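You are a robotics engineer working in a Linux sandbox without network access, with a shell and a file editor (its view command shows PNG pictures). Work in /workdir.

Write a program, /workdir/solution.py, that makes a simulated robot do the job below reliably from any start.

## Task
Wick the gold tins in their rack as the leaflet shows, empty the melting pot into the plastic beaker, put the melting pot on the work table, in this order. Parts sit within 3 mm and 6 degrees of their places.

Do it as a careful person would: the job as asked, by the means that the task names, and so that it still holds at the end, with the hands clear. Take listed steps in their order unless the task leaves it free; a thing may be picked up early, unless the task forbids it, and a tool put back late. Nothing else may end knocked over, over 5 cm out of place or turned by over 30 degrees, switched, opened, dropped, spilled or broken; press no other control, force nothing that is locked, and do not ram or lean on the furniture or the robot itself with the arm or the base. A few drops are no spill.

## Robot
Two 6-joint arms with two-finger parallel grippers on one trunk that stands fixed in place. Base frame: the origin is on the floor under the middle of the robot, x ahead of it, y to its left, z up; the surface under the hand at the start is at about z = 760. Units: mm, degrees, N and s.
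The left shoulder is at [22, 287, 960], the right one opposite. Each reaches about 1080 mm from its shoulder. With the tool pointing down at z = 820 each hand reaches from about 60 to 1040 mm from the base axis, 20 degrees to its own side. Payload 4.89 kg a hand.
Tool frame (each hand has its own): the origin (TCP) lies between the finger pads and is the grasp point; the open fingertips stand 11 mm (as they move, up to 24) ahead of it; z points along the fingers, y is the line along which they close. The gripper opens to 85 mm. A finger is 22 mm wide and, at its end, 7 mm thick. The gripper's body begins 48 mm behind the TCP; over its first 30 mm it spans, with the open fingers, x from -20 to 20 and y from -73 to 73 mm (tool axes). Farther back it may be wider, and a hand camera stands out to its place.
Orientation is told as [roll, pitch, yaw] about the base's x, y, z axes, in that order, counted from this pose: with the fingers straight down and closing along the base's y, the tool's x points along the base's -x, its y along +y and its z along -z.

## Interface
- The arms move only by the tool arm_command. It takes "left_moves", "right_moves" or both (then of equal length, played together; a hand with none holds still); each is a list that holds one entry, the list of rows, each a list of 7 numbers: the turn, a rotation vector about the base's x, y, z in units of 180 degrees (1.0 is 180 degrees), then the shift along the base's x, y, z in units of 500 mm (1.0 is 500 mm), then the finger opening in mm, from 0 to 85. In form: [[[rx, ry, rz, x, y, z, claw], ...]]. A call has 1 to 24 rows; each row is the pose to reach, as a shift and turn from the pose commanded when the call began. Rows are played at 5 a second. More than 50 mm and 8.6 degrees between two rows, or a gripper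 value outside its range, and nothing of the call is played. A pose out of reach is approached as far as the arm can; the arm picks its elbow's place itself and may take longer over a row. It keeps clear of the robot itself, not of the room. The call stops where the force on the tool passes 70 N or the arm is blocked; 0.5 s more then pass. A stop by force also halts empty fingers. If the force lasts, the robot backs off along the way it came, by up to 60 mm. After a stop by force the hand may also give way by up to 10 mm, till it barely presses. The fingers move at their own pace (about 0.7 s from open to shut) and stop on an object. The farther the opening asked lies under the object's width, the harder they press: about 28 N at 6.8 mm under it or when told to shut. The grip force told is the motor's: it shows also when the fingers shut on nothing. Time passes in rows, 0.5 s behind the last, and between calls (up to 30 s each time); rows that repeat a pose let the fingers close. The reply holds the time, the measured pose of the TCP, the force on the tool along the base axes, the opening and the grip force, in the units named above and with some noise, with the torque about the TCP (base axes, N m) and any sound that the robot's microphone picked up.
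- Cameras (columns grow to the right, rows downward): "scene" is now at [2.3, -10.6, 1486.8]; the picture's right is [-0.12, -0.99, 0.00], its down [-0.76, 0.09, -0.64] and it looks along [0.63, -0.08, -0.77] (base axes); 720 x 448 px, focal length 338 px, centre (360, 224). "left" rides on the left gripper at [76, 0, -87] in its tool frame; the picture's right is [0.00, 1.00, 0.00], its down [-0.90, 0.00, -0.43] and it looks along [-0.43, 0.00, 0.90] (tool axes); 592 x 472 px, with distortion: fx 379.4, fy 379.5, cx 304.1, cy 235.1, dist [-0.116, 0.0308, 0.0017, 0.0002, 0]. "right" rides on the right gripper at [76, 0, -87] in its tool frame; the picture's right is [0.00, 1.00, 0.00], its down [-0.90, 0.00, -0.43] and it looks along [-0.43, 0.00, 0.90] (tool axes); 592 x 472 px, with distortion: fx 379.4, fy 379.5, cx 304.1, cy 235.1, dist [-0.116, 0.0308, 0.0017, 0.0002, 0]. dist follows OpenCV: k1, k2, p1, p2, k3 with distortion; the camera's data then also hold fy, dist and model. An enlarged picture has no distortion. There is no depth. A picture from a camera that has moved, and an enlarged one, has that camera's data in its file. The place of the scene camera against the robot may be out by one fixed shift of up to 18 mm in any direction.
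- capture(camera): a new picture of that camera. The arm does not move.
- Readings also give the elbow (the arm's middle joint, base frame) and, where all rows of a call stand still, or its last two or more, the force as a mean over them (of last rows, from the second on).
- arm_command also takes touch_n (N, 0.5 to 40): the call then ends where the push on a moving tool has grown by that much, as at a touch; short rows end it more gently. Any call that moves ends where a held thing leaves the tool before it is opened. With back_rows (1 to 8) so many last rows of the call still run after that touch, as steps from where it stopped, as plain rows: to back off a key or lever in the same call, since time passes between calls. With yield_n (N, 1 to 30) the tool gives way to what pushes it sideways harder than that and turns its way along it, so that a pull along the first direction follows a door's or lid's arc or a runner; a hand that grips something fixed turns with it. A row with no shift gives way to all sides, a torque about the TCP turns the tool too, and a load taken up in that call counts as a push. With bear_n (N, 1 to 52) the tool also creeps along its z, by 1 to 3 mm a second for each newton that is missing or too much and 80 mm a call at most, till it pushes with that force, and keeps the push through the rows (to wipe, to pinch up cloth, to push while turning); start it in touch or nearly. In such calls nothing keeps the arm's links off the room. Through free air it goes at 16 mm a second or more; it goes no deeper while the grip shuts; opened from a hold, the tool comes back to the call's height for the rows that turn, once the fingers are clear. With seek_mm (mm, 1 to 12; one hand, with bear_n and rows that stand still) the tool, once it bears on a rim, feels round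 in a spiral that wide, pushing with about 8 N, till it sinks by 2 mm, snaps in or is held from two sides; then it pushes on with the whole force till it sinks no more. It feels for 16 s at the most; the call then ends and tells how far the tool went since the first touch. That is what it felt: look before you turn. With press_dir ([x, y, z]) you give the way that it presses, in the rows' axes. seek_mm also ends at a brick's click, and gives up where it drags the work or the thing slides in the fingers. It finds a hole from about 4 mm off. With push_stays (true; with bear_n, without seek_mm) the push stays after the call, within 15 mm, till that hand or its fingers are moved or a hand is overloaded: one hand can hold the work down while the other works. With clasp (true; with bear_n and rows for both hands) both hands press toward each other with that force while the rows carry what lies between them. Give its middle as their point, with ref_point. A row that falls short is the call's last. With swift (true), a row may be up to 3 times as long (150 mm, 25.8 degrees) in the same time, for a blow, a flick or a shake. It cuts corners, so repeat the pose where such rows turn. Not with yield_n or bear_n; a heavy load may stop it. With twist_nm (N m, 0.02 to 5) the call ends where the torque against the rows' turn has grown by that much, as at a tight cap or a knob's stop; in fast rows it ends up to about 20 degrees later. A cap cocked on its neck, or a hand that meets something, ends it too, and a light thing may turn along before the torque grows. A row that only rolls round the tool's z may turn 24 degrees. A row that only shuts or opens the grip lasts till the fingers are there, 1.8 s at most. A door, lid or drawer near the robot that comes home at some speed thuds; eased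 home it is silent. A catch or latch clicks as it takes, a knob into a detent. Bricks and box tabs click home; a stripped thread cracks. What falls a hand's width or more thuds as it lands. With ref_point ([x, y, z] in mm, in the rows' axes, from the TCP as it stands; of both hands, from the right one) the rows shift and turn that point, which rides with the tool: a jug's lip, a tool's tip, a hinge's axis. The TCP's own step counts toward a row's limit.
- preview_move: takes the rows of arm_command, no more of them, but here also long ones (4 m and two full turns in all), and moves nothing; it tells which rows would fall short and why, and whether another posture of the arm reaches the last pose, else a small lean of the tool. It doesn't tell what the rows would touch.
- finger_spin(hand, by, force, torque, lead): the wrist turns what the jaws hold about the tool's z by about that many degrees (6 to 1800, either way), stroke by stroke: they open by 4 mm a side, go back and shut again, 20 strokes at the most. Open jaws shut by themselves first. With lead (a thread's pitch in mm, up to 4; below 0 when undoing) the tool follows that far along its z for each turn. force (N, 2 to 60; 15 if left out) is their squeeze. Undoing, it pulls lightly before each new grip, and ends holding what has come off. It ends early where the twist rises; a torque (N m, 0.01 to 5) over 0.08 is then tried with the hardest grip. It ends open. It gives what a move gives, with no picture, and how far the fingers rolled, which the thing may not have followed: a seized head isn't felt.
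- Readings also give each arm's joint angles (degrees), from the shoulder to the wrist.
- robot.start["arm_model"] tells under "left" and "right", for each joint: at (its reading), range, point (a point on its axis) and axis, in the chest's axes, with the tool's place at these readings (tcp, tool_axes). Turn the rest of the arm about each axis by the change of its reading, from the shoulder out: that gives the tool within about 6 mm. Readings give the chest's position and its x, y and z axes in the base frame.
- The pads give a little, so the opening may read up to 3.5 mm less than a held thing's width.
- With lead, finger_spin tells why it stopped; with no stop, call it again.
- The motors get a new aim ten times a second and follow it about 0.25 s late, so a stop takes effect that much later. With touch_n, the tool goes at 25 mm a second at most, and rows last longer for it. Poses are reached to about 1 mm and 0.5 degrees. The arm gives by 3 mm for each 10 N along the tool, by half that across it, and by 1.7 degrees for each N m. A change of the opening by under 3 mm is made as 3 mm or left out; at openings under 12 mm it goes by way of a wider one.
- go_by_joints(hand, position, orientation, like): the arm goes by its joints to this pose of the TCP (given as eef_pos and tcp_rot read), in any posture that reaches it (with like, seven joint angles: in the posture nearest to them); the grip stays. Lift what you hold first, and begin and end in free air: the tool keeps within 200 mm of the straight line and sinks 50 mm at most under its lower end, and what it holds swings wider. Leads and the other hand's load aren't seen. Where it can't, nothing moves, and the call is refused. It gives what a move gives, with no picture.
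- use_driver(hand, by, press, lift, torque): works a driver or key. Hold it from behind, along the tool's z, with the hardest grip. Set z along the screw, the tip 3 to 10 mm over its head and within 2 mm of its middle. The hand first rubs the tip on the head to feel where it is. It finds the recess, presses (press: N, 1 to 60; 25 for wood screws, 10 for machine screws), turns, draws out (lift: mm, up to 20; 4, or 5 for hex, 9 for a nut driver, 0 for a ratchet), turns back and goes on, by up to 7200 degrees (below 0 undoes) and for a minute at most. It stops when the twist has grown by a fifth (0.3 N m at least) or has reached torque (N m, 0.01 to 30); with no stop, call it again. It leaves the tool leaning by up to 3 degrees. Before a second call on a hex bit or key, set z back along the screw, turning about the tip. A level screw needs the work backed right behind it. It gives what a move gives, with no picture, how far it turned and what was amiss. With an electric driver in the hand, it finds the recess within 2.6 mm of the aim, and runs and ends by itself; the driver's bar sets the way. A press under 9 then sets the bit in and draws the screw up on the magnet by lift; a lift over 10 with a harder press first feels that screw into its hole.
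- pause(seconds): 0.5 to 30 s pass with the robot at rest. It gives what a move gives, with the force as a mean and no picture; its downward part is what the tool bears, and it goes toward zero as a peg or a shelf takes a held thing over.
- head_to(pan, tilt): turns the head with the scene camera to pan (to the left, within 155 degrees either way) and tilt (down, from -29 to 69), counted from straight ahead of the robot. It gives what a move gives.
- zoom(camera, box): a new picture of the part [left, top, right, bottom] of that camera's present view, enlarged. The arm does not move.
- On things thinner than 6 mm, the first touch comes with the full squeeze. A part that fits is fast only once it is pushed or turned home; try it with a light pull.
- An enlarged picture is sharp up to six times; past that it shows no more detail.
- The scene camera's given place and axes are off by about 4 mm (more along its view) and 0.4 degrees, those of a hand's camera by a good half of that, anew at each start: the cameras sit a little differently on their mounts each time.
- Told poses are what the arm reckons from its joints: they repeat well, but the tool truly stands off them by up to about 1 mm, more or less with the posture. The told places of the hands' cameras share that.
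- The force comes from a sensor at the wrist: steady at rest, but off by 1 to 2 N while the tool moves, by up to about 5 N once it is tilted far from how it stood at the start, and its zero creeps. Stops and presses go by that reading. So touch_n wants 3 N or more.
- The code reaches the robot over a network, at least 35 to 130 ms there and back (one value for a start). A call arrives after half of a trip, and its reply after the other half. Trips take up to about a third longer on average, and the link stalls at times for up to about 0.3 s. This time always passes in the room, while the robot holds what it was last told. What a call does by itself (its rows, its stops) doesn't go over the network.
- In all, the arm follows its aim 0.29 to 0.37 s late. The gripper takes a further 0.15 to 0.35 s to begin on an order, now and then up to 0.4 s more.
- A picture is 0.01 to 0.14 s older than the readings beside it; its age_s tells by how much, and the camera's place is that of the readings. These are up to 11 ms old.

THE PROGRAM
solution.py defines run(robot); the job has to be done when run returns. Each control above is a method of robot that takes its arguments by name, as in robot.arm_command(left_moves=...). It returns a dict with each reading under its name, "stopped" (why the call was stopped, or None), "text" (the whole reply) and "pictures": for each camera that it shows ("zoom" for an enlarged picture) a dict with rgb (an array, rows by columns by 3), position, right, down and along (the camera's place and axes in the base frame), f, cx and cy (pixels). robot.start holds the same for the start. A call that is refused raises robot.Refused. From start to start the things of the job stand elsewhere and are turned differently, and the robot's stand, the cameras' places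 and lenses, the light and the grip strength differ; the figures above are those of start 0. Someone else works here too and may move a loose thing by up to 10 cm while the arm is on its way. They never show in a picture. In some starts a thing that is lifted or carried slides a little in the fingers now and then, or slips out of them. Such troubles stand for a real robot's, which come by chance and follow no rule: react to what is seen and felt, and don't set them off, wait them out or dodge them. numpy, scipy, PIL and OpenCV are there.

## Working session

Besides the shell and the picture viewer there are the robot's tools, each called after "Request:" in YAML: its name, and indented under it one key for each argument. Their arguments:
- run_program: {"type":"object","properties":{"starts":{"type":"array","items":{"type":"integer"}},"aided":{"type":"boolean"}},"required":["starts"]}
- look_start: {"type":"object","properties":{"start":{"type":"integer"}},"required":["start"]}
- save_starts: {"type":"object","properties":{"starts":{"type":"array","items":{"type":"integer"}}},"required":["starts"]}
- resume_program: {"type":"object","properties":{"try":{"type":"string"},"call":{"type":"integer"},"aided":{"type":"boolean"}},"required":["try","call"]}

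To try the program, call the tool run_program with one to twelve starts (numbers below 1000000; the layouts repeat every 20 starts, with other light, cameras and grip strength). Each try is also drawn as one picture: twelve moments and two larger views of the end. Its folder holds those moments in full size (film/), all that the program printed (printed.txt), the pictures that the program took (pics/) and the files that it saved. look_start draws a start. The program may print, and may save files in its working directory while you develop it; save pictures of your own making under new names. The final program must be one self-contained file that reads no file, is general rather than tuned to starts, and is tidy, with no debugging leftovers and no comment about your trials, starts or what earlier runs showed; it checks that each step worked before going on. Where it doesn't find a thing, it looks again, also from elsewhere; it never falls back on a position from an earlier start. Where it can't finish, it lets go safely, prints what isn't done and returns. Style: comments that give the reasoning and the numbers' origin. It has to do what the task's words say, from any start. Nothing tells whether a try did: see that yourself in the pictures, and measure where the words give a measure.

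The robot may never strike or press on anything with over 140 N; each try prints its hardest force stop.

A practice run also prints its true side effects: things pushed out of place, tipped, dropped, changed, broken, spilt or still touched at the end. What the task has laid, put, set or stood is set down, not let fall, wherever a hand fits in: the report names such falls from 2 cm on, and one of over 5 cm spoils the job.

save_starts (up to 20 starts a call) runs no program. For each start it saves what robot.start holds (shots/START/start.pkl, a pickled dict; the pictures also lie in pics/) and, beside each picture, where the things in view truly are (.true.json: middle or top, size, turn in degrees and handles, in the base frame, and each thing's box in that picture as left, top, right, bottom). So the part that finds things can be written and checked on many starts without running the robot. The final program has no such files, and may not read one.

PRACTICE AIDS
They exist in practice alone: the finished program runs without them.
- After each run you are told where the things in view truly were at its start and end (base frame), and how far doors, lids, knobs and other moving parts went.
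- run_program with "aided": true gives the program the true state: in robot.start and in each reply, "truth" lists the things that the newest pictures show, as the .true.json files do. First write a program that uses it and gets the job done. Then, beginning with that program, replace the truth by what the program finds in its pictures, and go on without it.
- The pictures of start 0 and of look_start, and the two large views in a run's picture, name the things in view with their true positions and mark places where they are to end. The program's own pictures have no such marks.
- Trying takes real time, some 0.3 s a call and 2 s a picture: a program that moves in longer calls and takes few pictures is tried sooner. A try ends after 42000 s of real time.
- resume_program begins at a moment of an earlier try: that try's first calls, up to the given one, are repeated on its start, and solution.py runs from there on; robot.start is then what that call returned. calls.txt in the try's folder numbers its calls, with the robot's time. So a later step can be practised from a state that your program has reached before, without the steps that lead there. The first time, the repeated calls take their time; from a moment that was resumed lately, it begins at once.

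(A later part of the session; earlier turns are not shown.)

View /workdir/pics/m.png

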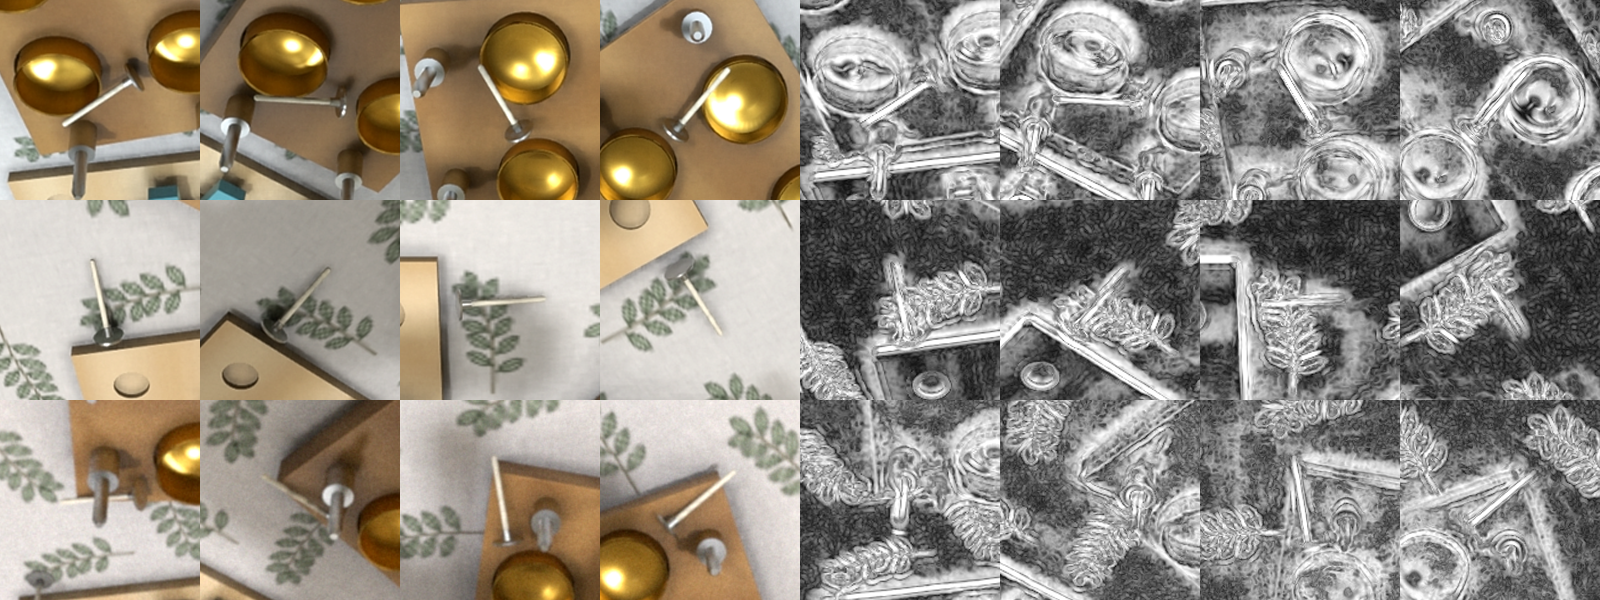

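```bash
cd /workdir && ls -la . src dev && wc -l src/*.py
```

```text
.:
total 136
drwxr-xr-x  8 agent agent  4096 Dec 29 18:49 .
drwxr-xr-x 22 root  root   4096 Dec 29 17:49 ..
-rwxr-xr-x  1 agent agent   244 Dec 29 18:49 build.sh
drwxr-xr-x  2 agent agent  4096 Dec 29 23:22 dev
drwxr-xr-x  2 agent agent  4096 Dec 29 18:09 pics
drwxr-xr-x 59 agent agent  4096 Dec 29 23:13 runs
drwxr-xr-x 22 agent agent  4096 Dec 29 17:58 shots
-rw-r--r--  1 agent agent 87458 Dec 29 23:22 solution.py
drwxr-xr-x  2 agent agent  4096 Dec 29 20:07 src
drwxr-xr-x  3 agent agent  4096 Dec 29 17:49 start0
-rw-r--r--  1 agent agent   552 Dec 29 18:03 tab.py

dev:
total 215204
drwxr-xr-x 2 agent agent      4096 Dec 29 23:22 .
drwxr-xr-x 8 agent agent      4096 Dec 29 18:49 ..
-rw-r--r-- 1 agent agent      3162 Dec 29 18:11 ba.py
-rw-r--r-- 1 agent agent       606 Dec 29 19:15 cal.py
-rw-r--r-- 1 agent agent       292 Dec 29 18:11 cal0.pkl
-rw-r--r-- 1 agent agent      1903 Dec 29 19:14 cal2.py
-rw-r--r-- 1 agent agent 220107967 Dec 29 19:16 data.pkl
-rw-r--r-- 1 agent agent       319 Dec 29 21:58 ed.py
-rw-r--r-- 1 agent agent      1224 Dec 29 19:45 exp1.py
-rw-r--r-- 1 agent agent      1210 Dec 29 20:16 exp2.py
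-rw-r--r-- 1 agent agent       859 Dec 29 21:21 exp3.py
-rw-r--r-- 1 agent agent       300 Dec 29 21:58 exp4.py
-rw-r--r-- 1 agent agent      1857 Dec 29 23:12 exp5.py
-rw-r--r-- 1 agent agent      2251 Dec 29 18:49 gather.py
-rw-r--r-- 1 agent agent       484 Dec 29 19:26 hand.py
-rw-r--r-- 1 agent agent      3184 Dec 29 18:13 lib0.py
-rw-r--r-- 1 agent agent      2095 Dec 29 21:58 log.py
-rw-r--r-- 1 agent agent       927 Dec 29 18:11 m2.py
-rw-r--r-- 1 agent agent       417 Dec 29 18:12 m3.py
-rw-r--r-- 1 agent agent      3802 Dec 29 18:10 meas.py
-rw-r--r-- 1 agent agent       856 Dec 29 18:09 mont.py
-rwxr-xr-x 1 agent agent       192 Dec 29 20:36 rep.sh
-rw-r--r-- 1 agent agent     85363 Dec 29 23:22 sol.py
-rw-r--r-- 1 agent agent       867 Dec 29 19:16 t1.py
-rw-r--r-- 1 agent agent       457 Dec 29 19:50 t10.py
-rw-r--r-- 1 agent agent      1968 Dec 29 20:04 t11.py
-rw-r--r-- 1 agent agent      1148 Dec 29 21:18 t12.py
-rw-r--r-- 1 agent agent       852 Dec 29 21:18 t13.py
-rw-r--r-- 1 agent agent       614 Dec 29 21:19 t14.py
-rw-r--r-- 1 agent agent       445 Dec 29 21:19 t15.py
-rw-r--r-- 1 agent agent       758 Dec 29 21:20 t16.py
-rw-r--r-- 1 agent agent       775 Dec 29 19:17 t2.py
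-rw-r--r-- 1 agent agent      2677 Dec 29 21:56 t20.py
-rw-r--r-- 1 agent agent      1198 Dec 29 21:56 t21.py
-rw-r--r-- 1 agent agent       527 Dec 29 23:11 t22.py
-rw-r--r-- 1 agent agent      1347 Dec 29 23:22 t23.py
-rw-r--r-- 1 agent agent       385 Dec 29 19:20 t3.py
-rw-r--r-- 1 agent agent      1018 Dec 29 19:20 t4.py
-rw-r--r-- 1 agent agent      1449 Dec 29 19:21 t5.py
-rw-r--r-- 1 agent agent       859 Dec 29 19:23 t6.py
-rw-r--r-- 1 agent agent       996 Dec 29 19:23 t7.py
-rw-r--r-- 1 agent agent       388 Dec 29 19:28 t8.py
-rw-r--r-- 1 agent agent      1602 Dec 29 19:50 t9.py
-rw-r--r-- 1 agent agent      2251 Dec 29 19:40 util.py

src:
total 104
drwxr-xr-x 2 agent agent  4096 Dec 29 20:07 .
drwxr-xr-x 8 agent agent  4096 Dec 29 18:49 ..
-rw-r--r-- 1 agent agent 13650 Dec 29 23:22 a_base.py
-rw-r--r-- 1 agent agent 14507 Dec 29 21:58 b_vision.py
-rw-r--r-- 1 agent agent 16347 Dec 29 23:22 c_things.py
-rw-r--r-- 1 agent agent  4295 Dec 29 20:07 d_room.py
-rw-r--r-- 1 agent agent 14476 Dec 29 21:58 e_job.py
-rw-r--r-- 1 agent agent 11017 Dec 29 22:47 f_wicking.py
-rw-r--r-- 1 agent agent 11059 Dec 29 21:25 g_pouring.py
  271 src/a_base.py
  303 src/b_vision.py
  323 src/c_things.py
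   81 src/d_room.py
  249 src/e_job.py
  184 src/f_wicking.py
  216 src/g_pouring.py
 1627 total
```

```bash
cd /workdir && cat src/a_base.py src/b_vision.py
```

```text
import contextlib
import copy
import itertools

import cv2
import numpy as np
from scipy import ndimage
from scipy.optimize import least_squares
from scipy.spatial.transform import Rotation

UP = np.array([0.0, 0.0, 1.0])
TOOL_DOWN = np.diag([-1.0, 1.0, -1.0])  # the tool's axes at roll = pitch = yaw = 0
MOUNT = np.array([75.7, 0.0, -87.1])  # a hand's camera in the tool's frame: the task's figure, refined
FLIPPED = (0, 0, 0, 110, 0, -90, 0)  # joint angles of a posture with the wrist turned over


class Trouble(Exception):
    """A step that can't be finished; the text says what is amiss."""


class Lost(Trouble):
    """The held thing has left the fingers."""


def turn(axis, degrees):
    return Rotation.from_rotvec(np.radians(degrees) * np.asarray(axis, float)).as_matrix()


def spin(degrees):
    return turn(UP, degrees)


def wrap(degrees, period=360.0):
    return (degrees + period / 2) % period - period / 2


def unit(v):
    return v / (np.linalg.norm(v, axis=-1, keepdims=True) + 1e-12)


def heading(v):
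    return float(np.degrees(np.arctan2(v[1], v[0])))


def apart(a, b):
    """Distance as seen from above."""
    return np.linalg.norm(np.asarray(a)[..., :2] - np.asarray(b)[..., :2], axis=-1)


def tool_axes(yaw, lean=0.0, roll=0.0):
    """The tool's axes. It leans about its closing line; a positive lean raises the camera."""
    return spin(yaw) @ turn([1, 0, 0], roll) @ turn([0, 1, 0], lean) @ TOOL_DOWN


def tool_angles(axes, near_yaw):
    yaw, roll, lean = Rotation.from_matrix(axes @ TOOL_DOWN).as_euler("ZXY", degrees=True)
    return np.array([near_yaw + wrap(yaw - near_yaw), lean, roll])


def fingertip(opening):
    """How far the fingertips stand ahead of the TCP (measured by touching the table)."""
    return float(np.interp(opening, [0, 20, 36, 44, 60, 85], [24, 24.3, 22.9, 22, 19, 10.8]))


class View:
    """One picture with its camera."""

    def __init__(self, picture):
        self.rgb = picture.get("rgb")
        self.eye = np.array(picture["position"], float)
        u, _, vt = np.linalg.svd(np.array([picture[k] for k in ("right", "down", "along")], float).T)
        self.axes = u @ vt
        self.f = np.array([picture["f"], picture.get("fy", picture["f"])], float)
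        # The told centre counts from a pixel's corner, OpenCV from its middle.
        self.centre = np.array([picture["cx"], picture["cy"]], float) - 0.5
        self.dist = np.array(picture.get("dist", np.zeros(5)), float)
        self.size = np.array(self.rgb.shape[1::-1])
        self.tcp = self.tool = self.opening = None  # set for a hand's camera
        self.cache = {}

    def corrected(self, error):
        """The view with its camera shifted (mm) and turned (degrees) in the camera's own axes."""
        view = copy.copy(self)
        view.eye = self.eye + self.axes @ error[:3]
        view.axes = self.axes @ Rotation.from_rotvec(np.radians(error[3:6])).as_matrix()
        return view

    def in_hand(self):
        """The view of a hand's camera, told in the tool's frame."""
        view = copy.copy(self)
        view.eye, view.axes = (self.eye - self.tcp) @ self.tool, self.tool.T @ self.axes
        view.tcp, view.tool = np.zeros(3), np.eye(3)
        return view

    def depth(self, points):
        return (np.asarray(points, float) - self.eye) @ self.axes[:, 2]

    def project(self, points):
        q = (np.asarray(points, float) - self.eye) @ self.axes
        z = np.maximum(q[..., 2], 1e-3)
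        # Clipped, as the lens polynomial would fold far points back into the picture.
        x, y = np.clip(q[..., 0] / z, -3, 3), np.clip(q[..., 1] / z, -3, 3)
        k1, k2, p1, p2, k3 = self.dist
        r = np.minimum(x * x + y * y, 2.0)
        gain = 1 + r * (k1 + r * (k2 + r * k3))
        bent = [x * gain + 2 * p1 * x * y + p2 * (r + 2 * x * x), y * gain + p1 * (r + 2 * y * y) + 2 * p2 * x * y]
        return np.stack(bent, -1) * self.f + self.centre

    def rays(self, pixels):
        matrix = np.array([[self.f[0], 0, self.centre[0]], [0, self.f[1], self.centre[1]], [0, 0, 1]])
        flat = cv2.undistortPointsIter(np.array(pixels, float).reshape(-1, 1, 2), matrix, self.dist, None, None,
                                       (cv2.TERM_CRITERIA_COUNT, 12, 0)).reshape(-1, 2)
        return unit(np.c_[flat, np.ones(len(flat))] @ self.axes.T)

    def on_level(self, pixels, z):
        rays = self.rays(pixels)
        return self.eye + rays * ((z - self.eye[2]) / np.minimum(rays[:, 2], -1e-3))[:, None]


class Arm:
    """One arm with its gripper and camera. A pose is a TCP position and (yaw, lean, roll)."""

    def __init__(self, robot, name):
        self.robot, self.name = robot, name
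        self.model = robot.start["arm_model"][name]
        self.chest = np.array(robot.start["chest position"], float)
        self.read(robot.start)
        self.aim_pos, self.aim_axes = self.pos, self.axes  # rows count from the pose last commanded
        self.angles = np.array([robot.start[name + "_tcp_rot"][2], 0.0, 0.0])
        self.claw, self.flipped = 85.0, False
        self.lens = View(robot.start["pictures"][name])
        # The camera's told place stands off the told TCP by a shift that doesn't turn with the tool.
        self.told_shift = self.lens.eye - self.pos - self.axes @ MOUNT
        self.mount_axes = self.axes.T @ self.lens.axes
        self.camera_error = np.zeros(6)

    def read(self, reply):
        self.pos = np.array(reply[self.name + "_eef_pos"], float)
        self.axes = Rotation.from_euler("xyz", reply[self.name + "_tcp_rot"], degrees=True).as_matrix() @ TOOL_DOWN
        self.joints = np.array(reply[self.name + "_joint angles"], float)
        self.opening = reply[self.name + "_opening"]
        self.squeeze = reply[self.name + "_grip_force"]
        self.force = np.array(reply[self.name + "_contact_force"], float)

    def follow(self, poses, **options):
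        """Plays the poses, one a row. Returns why the arm stopped early, or None."""
        for first in range(0, len(poses), 24):
            part = poses[first:first + 24]
            rows = [np.r_[Rotation.from_matrix(tool_axes(*angles) @ self.aim_axes.T).as_rotvec() / np.pi,
                          (pos - self.aim_pos) / 500, self.claw].tolist() for pos, angles in part]
            reply = self.robot.arm_command(**{self.name + "_moves": [rows]}, **options)
            self.read(reply)
            pos, angles = part[-1]
            if reply["stopped"] or np.linalg.norm(self.pos - pos) > 6:
                off = [np.linalg.norm(p - self.pos) + 100 * np.linalg.norm(tool_axes(*a) - self.axes) for p, a in part]
                self.aim_pos, self.aim_axes = self.pos, self.axes
                self.angles = np.array(part[int(np.argmin(off))][1], float)
                if "left the tool" in (reply["stopped"] or ""):
                    raise Lost(f"the {self.name} hand lost its load")
                return reply["stopped"] or "it fell short of its aim"
            self.aim_pos, self.aim_axes, self.angles = np.array(pos, float), tool_axes(*angles), np.array(angles, float)
        return None

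    def line_to(self, pos, angles, step, turn_step):
        """Rows for a straight move that eases in and out; the steps are those at its fastest."""
        pos, angles = np.array(pos, float), np.array(angles, float)
        steps = max(np.linalg.norm(pos - self.aim_pos) / step, np.abs(angles - self.angles).sum() / turn_step)
        count = int(np.ceil(steps)) + (3 if steps > 2 else 1)
        pace = np.minimum(np.minimum(np.arange(1, count + 1), np.arange(count, 0, -1)) / 2.5, 1)
        return [(self.aim_pos + t * (pos - self.aim_pos), self.angles + t * (angles - self.angles))
                for t in np.cumsum(pace) / pace.sum()]

    def move(self, pos, angles=None, step=40.0, turn_step=7.0, **options):
        rows = self.line_to(pos, self.angles if angles is None else angles, step, turn_step)
        return self.follow(rows + rows[-1:], **options)  # the last row twice, to be at rest for a picture

    def sink(self, point, place, heights, most_tilt):
        """Brings a point of the tool down over a place, through these heights above it. The arm shifts in
        whole millimetres and turns in half degrees, so a slight tilt about the TCP makes up the last fraction."""
        upright, tilt = self.aim_axes, np.zeros(2)
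        for height in heights:
            lever = self.axes @ point
            per_degree = np.radians(-lever[2])
            miss = place + height * UP - self.pos - lever
            miss[:2] += per_degree * tilt
            shift = np.where(np.abs(miss) > 0.65, miss.round(), 0)
            tilt = np.clip(np.round(2 * (miss - shift)[:2] / per_degree) / 2, -most_tilt, most_tilt)
            stopped = self.move(self.aim_pos + shift, tool_angles(turn([tilt[1], -tilt[0], 0], 1) @ upright, self.angles[0]), touch_n=4.0)
            if stopped:
                return stopped
        return None

    def grip(self, opening):
        """Six rows: the fingers begin up to 0.75 s late and need up to 0.7 s."""
        self.claw = float(opening)
        return self.follow([(self.aim_pos, self.angles)] * 6)

    def weigh(self):
        """The upward force on the resting tool."""
        self.read(self.robot.pause(seconds=0.8))
        return self.force[2]

    def flip(self, pos, angles):
        """Turns the wrist over on the way to a pose, so that the hand can point ahead with its camera on top."""
        joints = self.solve(pos, angles, FLIPPED)
        if joints is None:
            raise Trouble(f"the {self.name} arm can't turn its wrist over")
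        rot = Rotation.from_matrix(tool_axes(*angles) @ TOOL_DOWN).as_euler("xyz", degrees=True)
        reply = self.robot.go_by_joints(hand=self.name, position=np.array(pos, float).tolist(), orientation=rot.tolist(),
                                        like=joints.tolist())
        self.read(reply)
        if reply["stopped"]:
            raise Trouble(f"the {self.name} arm was stopped while turning its wrist over")
        self.aim_pos, self.aim_axes, self.angles = self.pos, self.axes, np.array(angles, float)
        self.flipped = True

    def camera_at(self, target, distance, yaw, slant):
        """The pose that points the camera at a target, slant degrees off straight down towards the yaw."""
        own_slant = np.degrees(np.arccos(self.mount_axes[2, 2]))
        angles = (yaw + 180, own_slant + slant, 0.0) if self.flipped else (yaw, own_slant - slant, 0.0)
        axes = tool_axes(*angles)
        return np.asarray(target) - distance * axes @ self.mount_axes[:, 2] - axes @ MOUNT, angles

    def look(self, around=None, margin=0.0):
        """A picture: all of the view, or enlarged to the given points with a margin (mm)."""
        if around is None:
            view = View(self.robot.capture(camera=self.name)["pictures"][self.name])
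        else:
            lens = copy.copy(self.lens)
            lens.eye, lens.axes = self.pos + self.axes @ MOUNT, self.axes @ self.mount_axes
            around = np.reshape(around, (-1, 3))
            pixels = lens.project(around)
            pad = margin * lens.f[0] / max(lens.depth(around).min(), 50)
            low, high = np.maximum(pixels.min(0) - pad, 0), np.minimum(pixels.max(0) + pad, lens.size)
            half = lens.size * np.clip(((high - low) / lens.size).max(), 1 / 6, 0.95) / 2  # sharp up to six times
            middle = np.clip((low + high) / 2, half, lens.size - half)
            box = np.r_[middle - half, middle + half].round().tolist()
            view = View(self.robot.zoom(camera=self.name, box=box)["pictures"]["zoom"])
        view.eye -= self.told_shift
        view.tool = view.axes @ self.mount_axes.T
        view.tcp = view.eye - view.tool @ MOUNT
        view.opening = self.opening
        return view.corrected(self.camera_error)

    def links(self, joints):
        """TCP, tool axes and each joint's axis and point at these joint angles."""
        rot, shift, axes, points = np.eye(3), self.chest, [], []
        for axis, point, change in zip(np.array(self.model["axis"]), np.array(self.model["point"]),
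                                       joints - self.model["at"]):
            axes.append(rot @ axis)
            points.append(rot @ point + shift)
            step = turn(axis, change)
            rot, shift = rot @ step, shift + rot @ (point - step @ point)
        return rot @ self.model["tcp"] + shift, rot @ np.array(self.model["tool_axes"]).T, np.array(axes), np.array(points)

    def solve(self, pos, angles, near=None):
        """Joint angles for a pose, in the present posture or that of near; None if the arm can't."""
        joints, wanted = np.array(self.joints if near is None else near, float), tool_axes(*angles)
        if near is None:  # the wrist has to unwind the long way where the yaw asks for it
            joints[6] += (angles[0] - self.angles[0]) * np.sign(self.links(joints)[2][6, 2])
        for _ in range(40):
            tcp, tool, axes, points = self.links(joints)
            miss = np.r_[(pos - tcp) / 300, Rotation.from_matrix(wanted @ tool.T).as_rotvec()]
            if np.abs(miss).max() < 2e-3:
                low, high = np.array(self.model["range"]).T
                inside = (joints > low + 4) & (joints < high - 4) | (low == high)
                return joints if inside.all() else None
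            jacobian = np.vstack([np.cross(axes, tcp - points).T / 300, axes.T])
            change = np.linalg.solve(jacobian.T @ jacobian + 1e-3 * np.eye(7), jacobian.T @ miss)
            joints += np.degrees(change * min(1, 0.5 / np.abs(change).max()))
        return None
# ---------------------------------------------------------------- picture tools

def finger_boxes(opening):
    """Boxes round the fingers and their links, as (low corner, high corner) in the tool's frame."""
    tip, gap = fingertip(opening), max(opening, 0) / 2
    boxes = [((-11, gap, tip - 38), (11, gap + 7, tip)),
             ((-11, gap + 5, tip - 42), (11, gap + 14, tip - 6)),
             ((-18, gap + 2, tip - 60), (18, gap + 34, tip - 39)),
             ((-20, max(gap - 12, 0), -92), (20, 74, tip - 60))]
    return [box for low, high in boxes
            for box in ((low, high), ((low[0], -high[1], low[2]), (high[0], -low[1], high[2])))]


def open_view(view):
    """1 where a picture shows the room, 0 at its border and where the hand's own fingers are."""
    if "open" not in view.cache:
        mask = np.zeros(view.rgb.shape[:2], np.float32)
        mask[3:-3, 3:-3] = 1
        if view.tcp is not None:
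            for low, high in finger_boxes(view.opening):
                sides = [np.linspace(a - 0.7, b + 0.7, 4) for a, b in zip(low, high)]
                blank(mask, view, np.stack(np.meshgrid(*sides), -1).reshape(-1, 3) @ view.tool.T + view.tcp)
        view.cache["open"] = mask
    return view.cache["open"]


def blank(mask, view, points):
    """Takes what a body with these corners hides out of a picture's mask."""
    cv2.fillConvexPoly(mask, cv2.convexHull(view.project(points).astype(np.int32)), 0)


def tones(view, blur):
    """Logarithms of the colours: their differences don't depend on the light's strength or cast."""
    blur = round(max(blur, 0.6), 1)
    if blur not in view.cache:
        view.cache[blur] = np.log(cv2.GaussianBlur(view.rgb.astype(np.float32), (0, 0), blur) + 20)
    return view.cache[blur]


def hues(view):
    """Per pixel log(red / green) and log(green / blue), counted from the white of the cloth."""
    if "hues" not in view.cache:
        logs = np.log(cv2.GaussianBlur(view.rgb.astype(np.float32), (0, 0), 0.8) + 6)
        ratios = logs[..., :2] - logs[..., 1:]
        pale = (logs[..., 1] > np.percentile(logs[..., 1], 50)) & (np.abs(ratios).max(-1) < 0.22)
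        view.cache["hues"] = ratios - (np.median(ratios[pale], 0) if pale.mean() > 0.05 else 0)
    return view.cache["hues"]


def sample(image, pixels):
    pixels = np.asarray(pixels, np.float32)
    flat = pixels.reshape(-1, pixels.shape[-2], 2)
    values = cv2.remap(image, flat[..., 0], flat[..., 1], cv2.INTER_LINEAR, borderMode=cv2.BORDER_REPLICATE)
    return values.reshape(pixels.shape[:-1] + image.shape[2:])


def pixels_per_mm(view, point):
    return view.f[0] / max(float(view.depth(point)), 40.0)


class Grid:
    """A level raster over the table: rows go with x, columns with y."""

    def __init__(self, middle, half, cell):
        self.middle, self.cell = np.array(middle[:2], float), cell
        counts = np.ceil(np.broadcast_to(half, 2) / cell)
        self.xy = np.stack(np.meshgrid(*[m + cell * np.arange(-n, n + 1) for m, n in zip(self.middle, counts)],
                                       indexing="ij"), -1)

    def pixels(self, view, z):
        return view.project(np.dstack([self.xy, np.full(self.xy.shape[:2], z)]))

    def stamp(self, points, weights):
        """A kernel that sums a map over these points, which are given from a thing's middle."""
        half = int(np.abs(points).max() / self.cell) + 2
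        kernel = np.zeros((2 * half + 1, 2 * half + 1), np.float32)
        np.add.at(kernel, tuple(np.round(points / self.cell + half).astype(int).T), weights)
        return kernel


def summed(image, kernel):
    return cv2.filter2D(image, -1, kernel, borderType=cv2.BORDER_CONSTANT)


def edge_map(view, grid, z, faint):
    """Edges as seen from above at height z: (cos, sin) of twice their direction, and what is in view.

    Twice the direction makes light-to-dark and dark-to-light alike. All edges much stronger
    than faint count the same, so the cloth's bold print averages out along an outline.
    """
    pixels = grid.pixels(view, z)
    image = sample(tones(view, 0.45 * grid.cell * pixels_per_mm(view, np.r_[grid.middle, z])), pixels)
    seen = (sample(open_view(view), pixels) > 0.99).astype(np.float32)
    dx, dy = (cv2.Sobel(image, cv2.CV_32F, *order, scale=1 / 8) for order in ((0, 1), (1, 0)))
    xx, yy, xy = (cv2.GaussianBlur((a * b).mean(-1), (0, 0), 0.7) for a, b in ((dx, dx), (dy, dy), (dx, dy)))
    weight = seen / (xx + yy + faint ** 2)
    return (xx - yy) * weight, 2 * xy * weight, seen


# An outline is an array of rows (x, y, z, three of its direction, half width). A half width
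# of 0 is a plain edge; otherwise it is a wire or a thin wall with an edge on either side.

def ring(x, y, z, radius, count, half_width=0.0):
    a = (np.arange(count) + 0.5) * 2 * np.pi / count
    return np.c_[x + radius * np.cos(a), y + radius * np.sin(a), 0 * a + z, -np.sin(a), np.cos(a), 0 * a, 0 * a + half_width]


def stroke(start, end, count, half_width=0.0):
    start, end = np.array(start, float), np.array(end, float)
    points = start + np.outer((np.arange(count) + 0.5) / count, end - start)
    return np.c_[points, np.tile(unit(end - start), (count, 1)), np.full(count, half_width)]


def oblong(x, y, z, spacing):
    corners = [np.array(c, float) for c in ((x, y, z), (-x, y, z), (-x, -y, z), (x, -y, z))]
    return np.vstack([stroke(a, b, int(np.linalg.norm(b - a) / spacing) + 2)
                      for a, b in zip(corners, corners[1:] + corners[:1])])


class Thing:
    """Where a thing is: the middle of its foot, and its axes."""

    def __init__(self, pos, axes=None, support=0.0):
        self.pos = np.array(pos, float)
        self.axes = np.eye(3) if axes is None else axes
        self.support = support  # the share of its outline that the pictures bear out

    @property
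    def yaw(self):
        return heading(self.axes[:, 0])

    @property
    def tilt(self):
        return float(np.degrees(np.arccos(np.clip(self.axes[2, 2], -1, 1))))

    def at(self, points):
        return np.asarray(points, float) @ self.axes.T + self.pos

    def seen_from(self, pos, axes):
        return Thing((self.pos - pos) @ axes, axes.T @ self.axes, self.support)

    def carried_by(self, pos, axes):
        return Thing(pos + axes @ self.pos, axes @ self.axes, self.support)


def outline_scores(views, grid, outline, foot, yaws=(0,), faint=0.012):
    """For each yaw, a map of how well a level outline fits the edges with the thing's foot at that height."""
    levels = [(outline[outline[:, 2] == z], [edge_map(view, grid, foot + z, faint) for view in views])
              for z in np.unique(outline[:, 2])]
    levels = [(part, np.sum(maps, 0)) for part, maps in levels]
    scores = []
    for yaw in yaws:
        total = seen = 0
        for part, (cos, sin, visible) in levels:
            points = (part[:, :3] @ spin(yaw).T)[:, :2]
            twice = 2 * (np.arctan2(part[:, 4], part[:, 3]) + np.radians(yaw + 90))
            total = total + summed(cos, grid.stamp(points, np.cos(twice))) + summed(sin, grid.stamp(points, np.sin(twice)))
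            seen = seen + summed(visible, grid.stamp(points, np.ones(len(part))))
        scores.append(total / np.maximum(seen, 0.7 * len(outline) * len(views)))
    return np.array(scores)


def tamed(misses, scale):
    """Misses far beyond the scale count little more than those near it."""
    return np.sign(misses) * scale * np.sqrt(np.log1p((misses / scale) ** 2))


def edges_near(view, points, directions, half_widths, reach, faint):
    """Looks across an outline, up to reach mm to either side, for the edge that runs along it.

    Returns the pixel found for each point, the direction across, and whether it was in view and found.
    """
    scale = pixels_per_mm(view, points.mean(0))
    pixels = view.project(points)
    along = unit(view.project(points + 0.1 * directions) - pixels)
    across = along[:, ::-1] * [1, -1]
    image = tones(view, min(0.15 * scale, 1.5))
    span = max(reach * scale, 2.0)
    offsets = np.linspace(-span, span, 2 * int(min(span * 2, 40)) + 1)
    half = max(1.0, 0.2 * scale)
    length = max(1.5, 0.7 * scale)

    def contrast(shift):
        middle = pixels[:, None] + across[:, None] * (offsets + shift[:, None])[..., None]
        change = sum(sample(image, middle + (k * length * along + half * across)[:, None])
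                     - sample(image, middle + (k * length * along - half * across)[:, None]) for k in (-1, 0, 1)) / 3
        return np.sqrt((change ** 2).mean(-1))

    widths = half_widths * view.f[0] / np.maximum(view.depth(points), 40)
    strength = np.sqrt(contrast(-widths) * contrast(widths)) if widths.any() else contrast(widths)
    liking = np.sqrt(strength) * (1 - 0.4 * (offsets / span) ** 2)  # of two edges, rather the nearer
    liking[:, 1:-1] *= (strength[:, 1:-1] >= strength[:, :-2]) & (strength[:, 1:-1] >= strength[:, 2:])
    best = liking[:, 1:-1].argmax(1) + 1
    before, peak, after = (strength[np.arange(len(best)), best + k] for k in (-1, 0, 1))
    offset = offsets[best] + np.clip((before - after) / (2 * (before - 2 * peak + after) - 1e-9), -1, 1) * (offsets[1] - offsets[0])
    visible = sample(open_view(view), pixels[None])[0] > 0.99
    found = visible & (peak > faint) & (peak >= before) & (peak >= after)
    return pixels + across * offset[:, None], across, visible, found


def fit(outline, guess, views, leeway, reaches=(3, 1.5, 0.8), faint=0.03):
    """Moves a thing until its outline lies on the pictures' edges.

    leeway says how far the guess may be out: mm along x, y, z and degrees about them; 0 holds
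    that value. outline is an array, or a function of the camera's place in the thing's frame.
    """
    leeway = np.array(leeway, float)
    free = leeway > 0

    def moved(values):
        change = np.zeros(6)
        change[free] = values
        return Thing(guess.pos + change[:3], Rotation.from_rotvec(np.radians(change[3:])).as_matrix() @ guess.axes)

    values = np.zeros(free.sum())
    for reach in reaches:
        thing, marks, in_view = moved(values), [], 0
        for view in views:
            rows = outline((view.eye - thing.pos) @ thing.axes) if callable(outline) else outline
            edge, across, visible, found = edges_near(view, thing.at(rows[:, :3]), rows[:, 3:6] @ thing.axes.T,
                                                      rows[:, 6], reach, faint)
            in_view += max(visible.sum(), 0.25 * len(rows))
            scale = pixels_per_mm(view, thing.pos)
            marks.append((view, rows[found, :3], edge[found], across[found] / (0.6 + 0.1 * scale)))

        def misses(values):
            thing = moved(values)
            gaps = [((view.project(thing.at(points)) - edge) * across).sum(1) for view, points, edge, across in marks]
            return np.r_[tamed(np.concatenate(gaps), max(0.7, reach / 2)), values / leeway[free]]

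        result = least_squares(misses, values, max_nfev=12)
        values = result.x
    thing = moved(values)
    thing.support = float((np.abs(result.fun[:-len(values)]) < tamed(1.3, max(0.7, reach / 2))).sum() / in_view)
    return thing


# ---------------------------------------------------------------- matched points

def features(view):
    if "features" not in view.cache:
        points, marks = cv2.SIFT_create(2500, contrastThreshold=0.025).detectAndCompute(
            cv2.cvtColor(view.rgb, cv2.COLOR_RGB2GRAY), open_view(view).astype(np.uint8))
        # OpenCV's SIFT tells its places a quarter of a pixel too far right and down.
        view.cache["features"] = np.array([p.pt for p in points]).reshape(-1, 2) - 0.25, marks
    return view.cache["features"]


def matches(views):
    """For each pair of pictures: their numbers and the pixels that look alike."""
    pairs = []
    for i, j in itertools.combinations(range(len(views)), 2):
        (first, marks_first), (second, marks_second) = features(views[i]), features(views[j])
        if min(len(first), len(second)) > 10:
            alike = cv2.BFMatcher(crossCheck=True).match(marks_first, marks_second)
            pairs.append((i, j, first[[m.queryIdx for m in alike]], second[[m.trainIdx for m in alike]]))
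    return pairs


def crossings(views):
    """The points in space where the rays of matched pixels meet."""
    points = [np.zeros((0, 3))]
    for i, j, first, second in matches(views):
        a, b, between = views[i].rays(first), views[j].rays(second), views[j].eye - views[i].eye
        normal = np.cross(a, b)
        square = (normal ** 2).sum(1) + 1e-12
        s, t = (np.cross(between, b) * normal).sum(1) / square, (np.cross(between, a) * normal).sum(1) / square
        good = (np.abs(normal @ between) < 0.004 * s * np.sqrt(square)) & (square > 0.01) & (np.minimum(s, t) > 100)
        points.append(views[i].eye + (a * s[:, None])[good])
    return np.vstack(points)


def calibrate(views, table):
    """How a hand's camera truly sits: the error that makes the cloth's print agree in all pictures.

    Returns that error and the table's height as this arm reckons it, or None with too few matches.
    """
    pairs = []
    for i, j, first, second in matches(views):
        near = np.flatnonzero(apart(views[i].on_level(first, table), views[j].on_level(second, table)) < 9)
        if len(near) >= 8:
            near = near[::max(1, len(near) // 60)]
            pairs.append((i, j, views[i].rays(first[near]) @ views[i].axes, views[j].rays(second[near]) @ views[j].axes))
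    if sum(len(pair[2]) for pair in pairs) < 100:
        return None
    # The mount's told spread, the table's, and for each picture the arm's own small error.
    spread = np.r_[[2.5] * 3, [0.25] * 3, 1.5, np.tile([0.3] * 3 + [0.03] * 3, len(views))]

    def misses(values, scale):
        errors = values * spread
        fixed = [view.corrected(errors[:6] + errors[7 + 6 * k:13 + 6 * k]) for k, view in enumerate(views)]
        gaps = []
        for i, j, first, second in pairs:
            rays = first @ fixed[i].axes.T
            points = fixed[i].eye + rays * ((table + errors[6] - fixed[i].eye[2]) / rays[:, 2:])
            gaps.append((unit(points - fixed[j].eye) @ fixed[j].axes - second)[:, :2].ravel() * fixed[j].f[0])
        return np.r_[2 * tamed(np.concatenate(gaps), scale), values]

    values = np.zeros(len(spread))
    for scale in (2.0, 0.5):
        values = least_squares(misses, values, args=(scale,), max_nfev=12).x
    errors = values * spread
    return errors[:6], table + errors[6]
```

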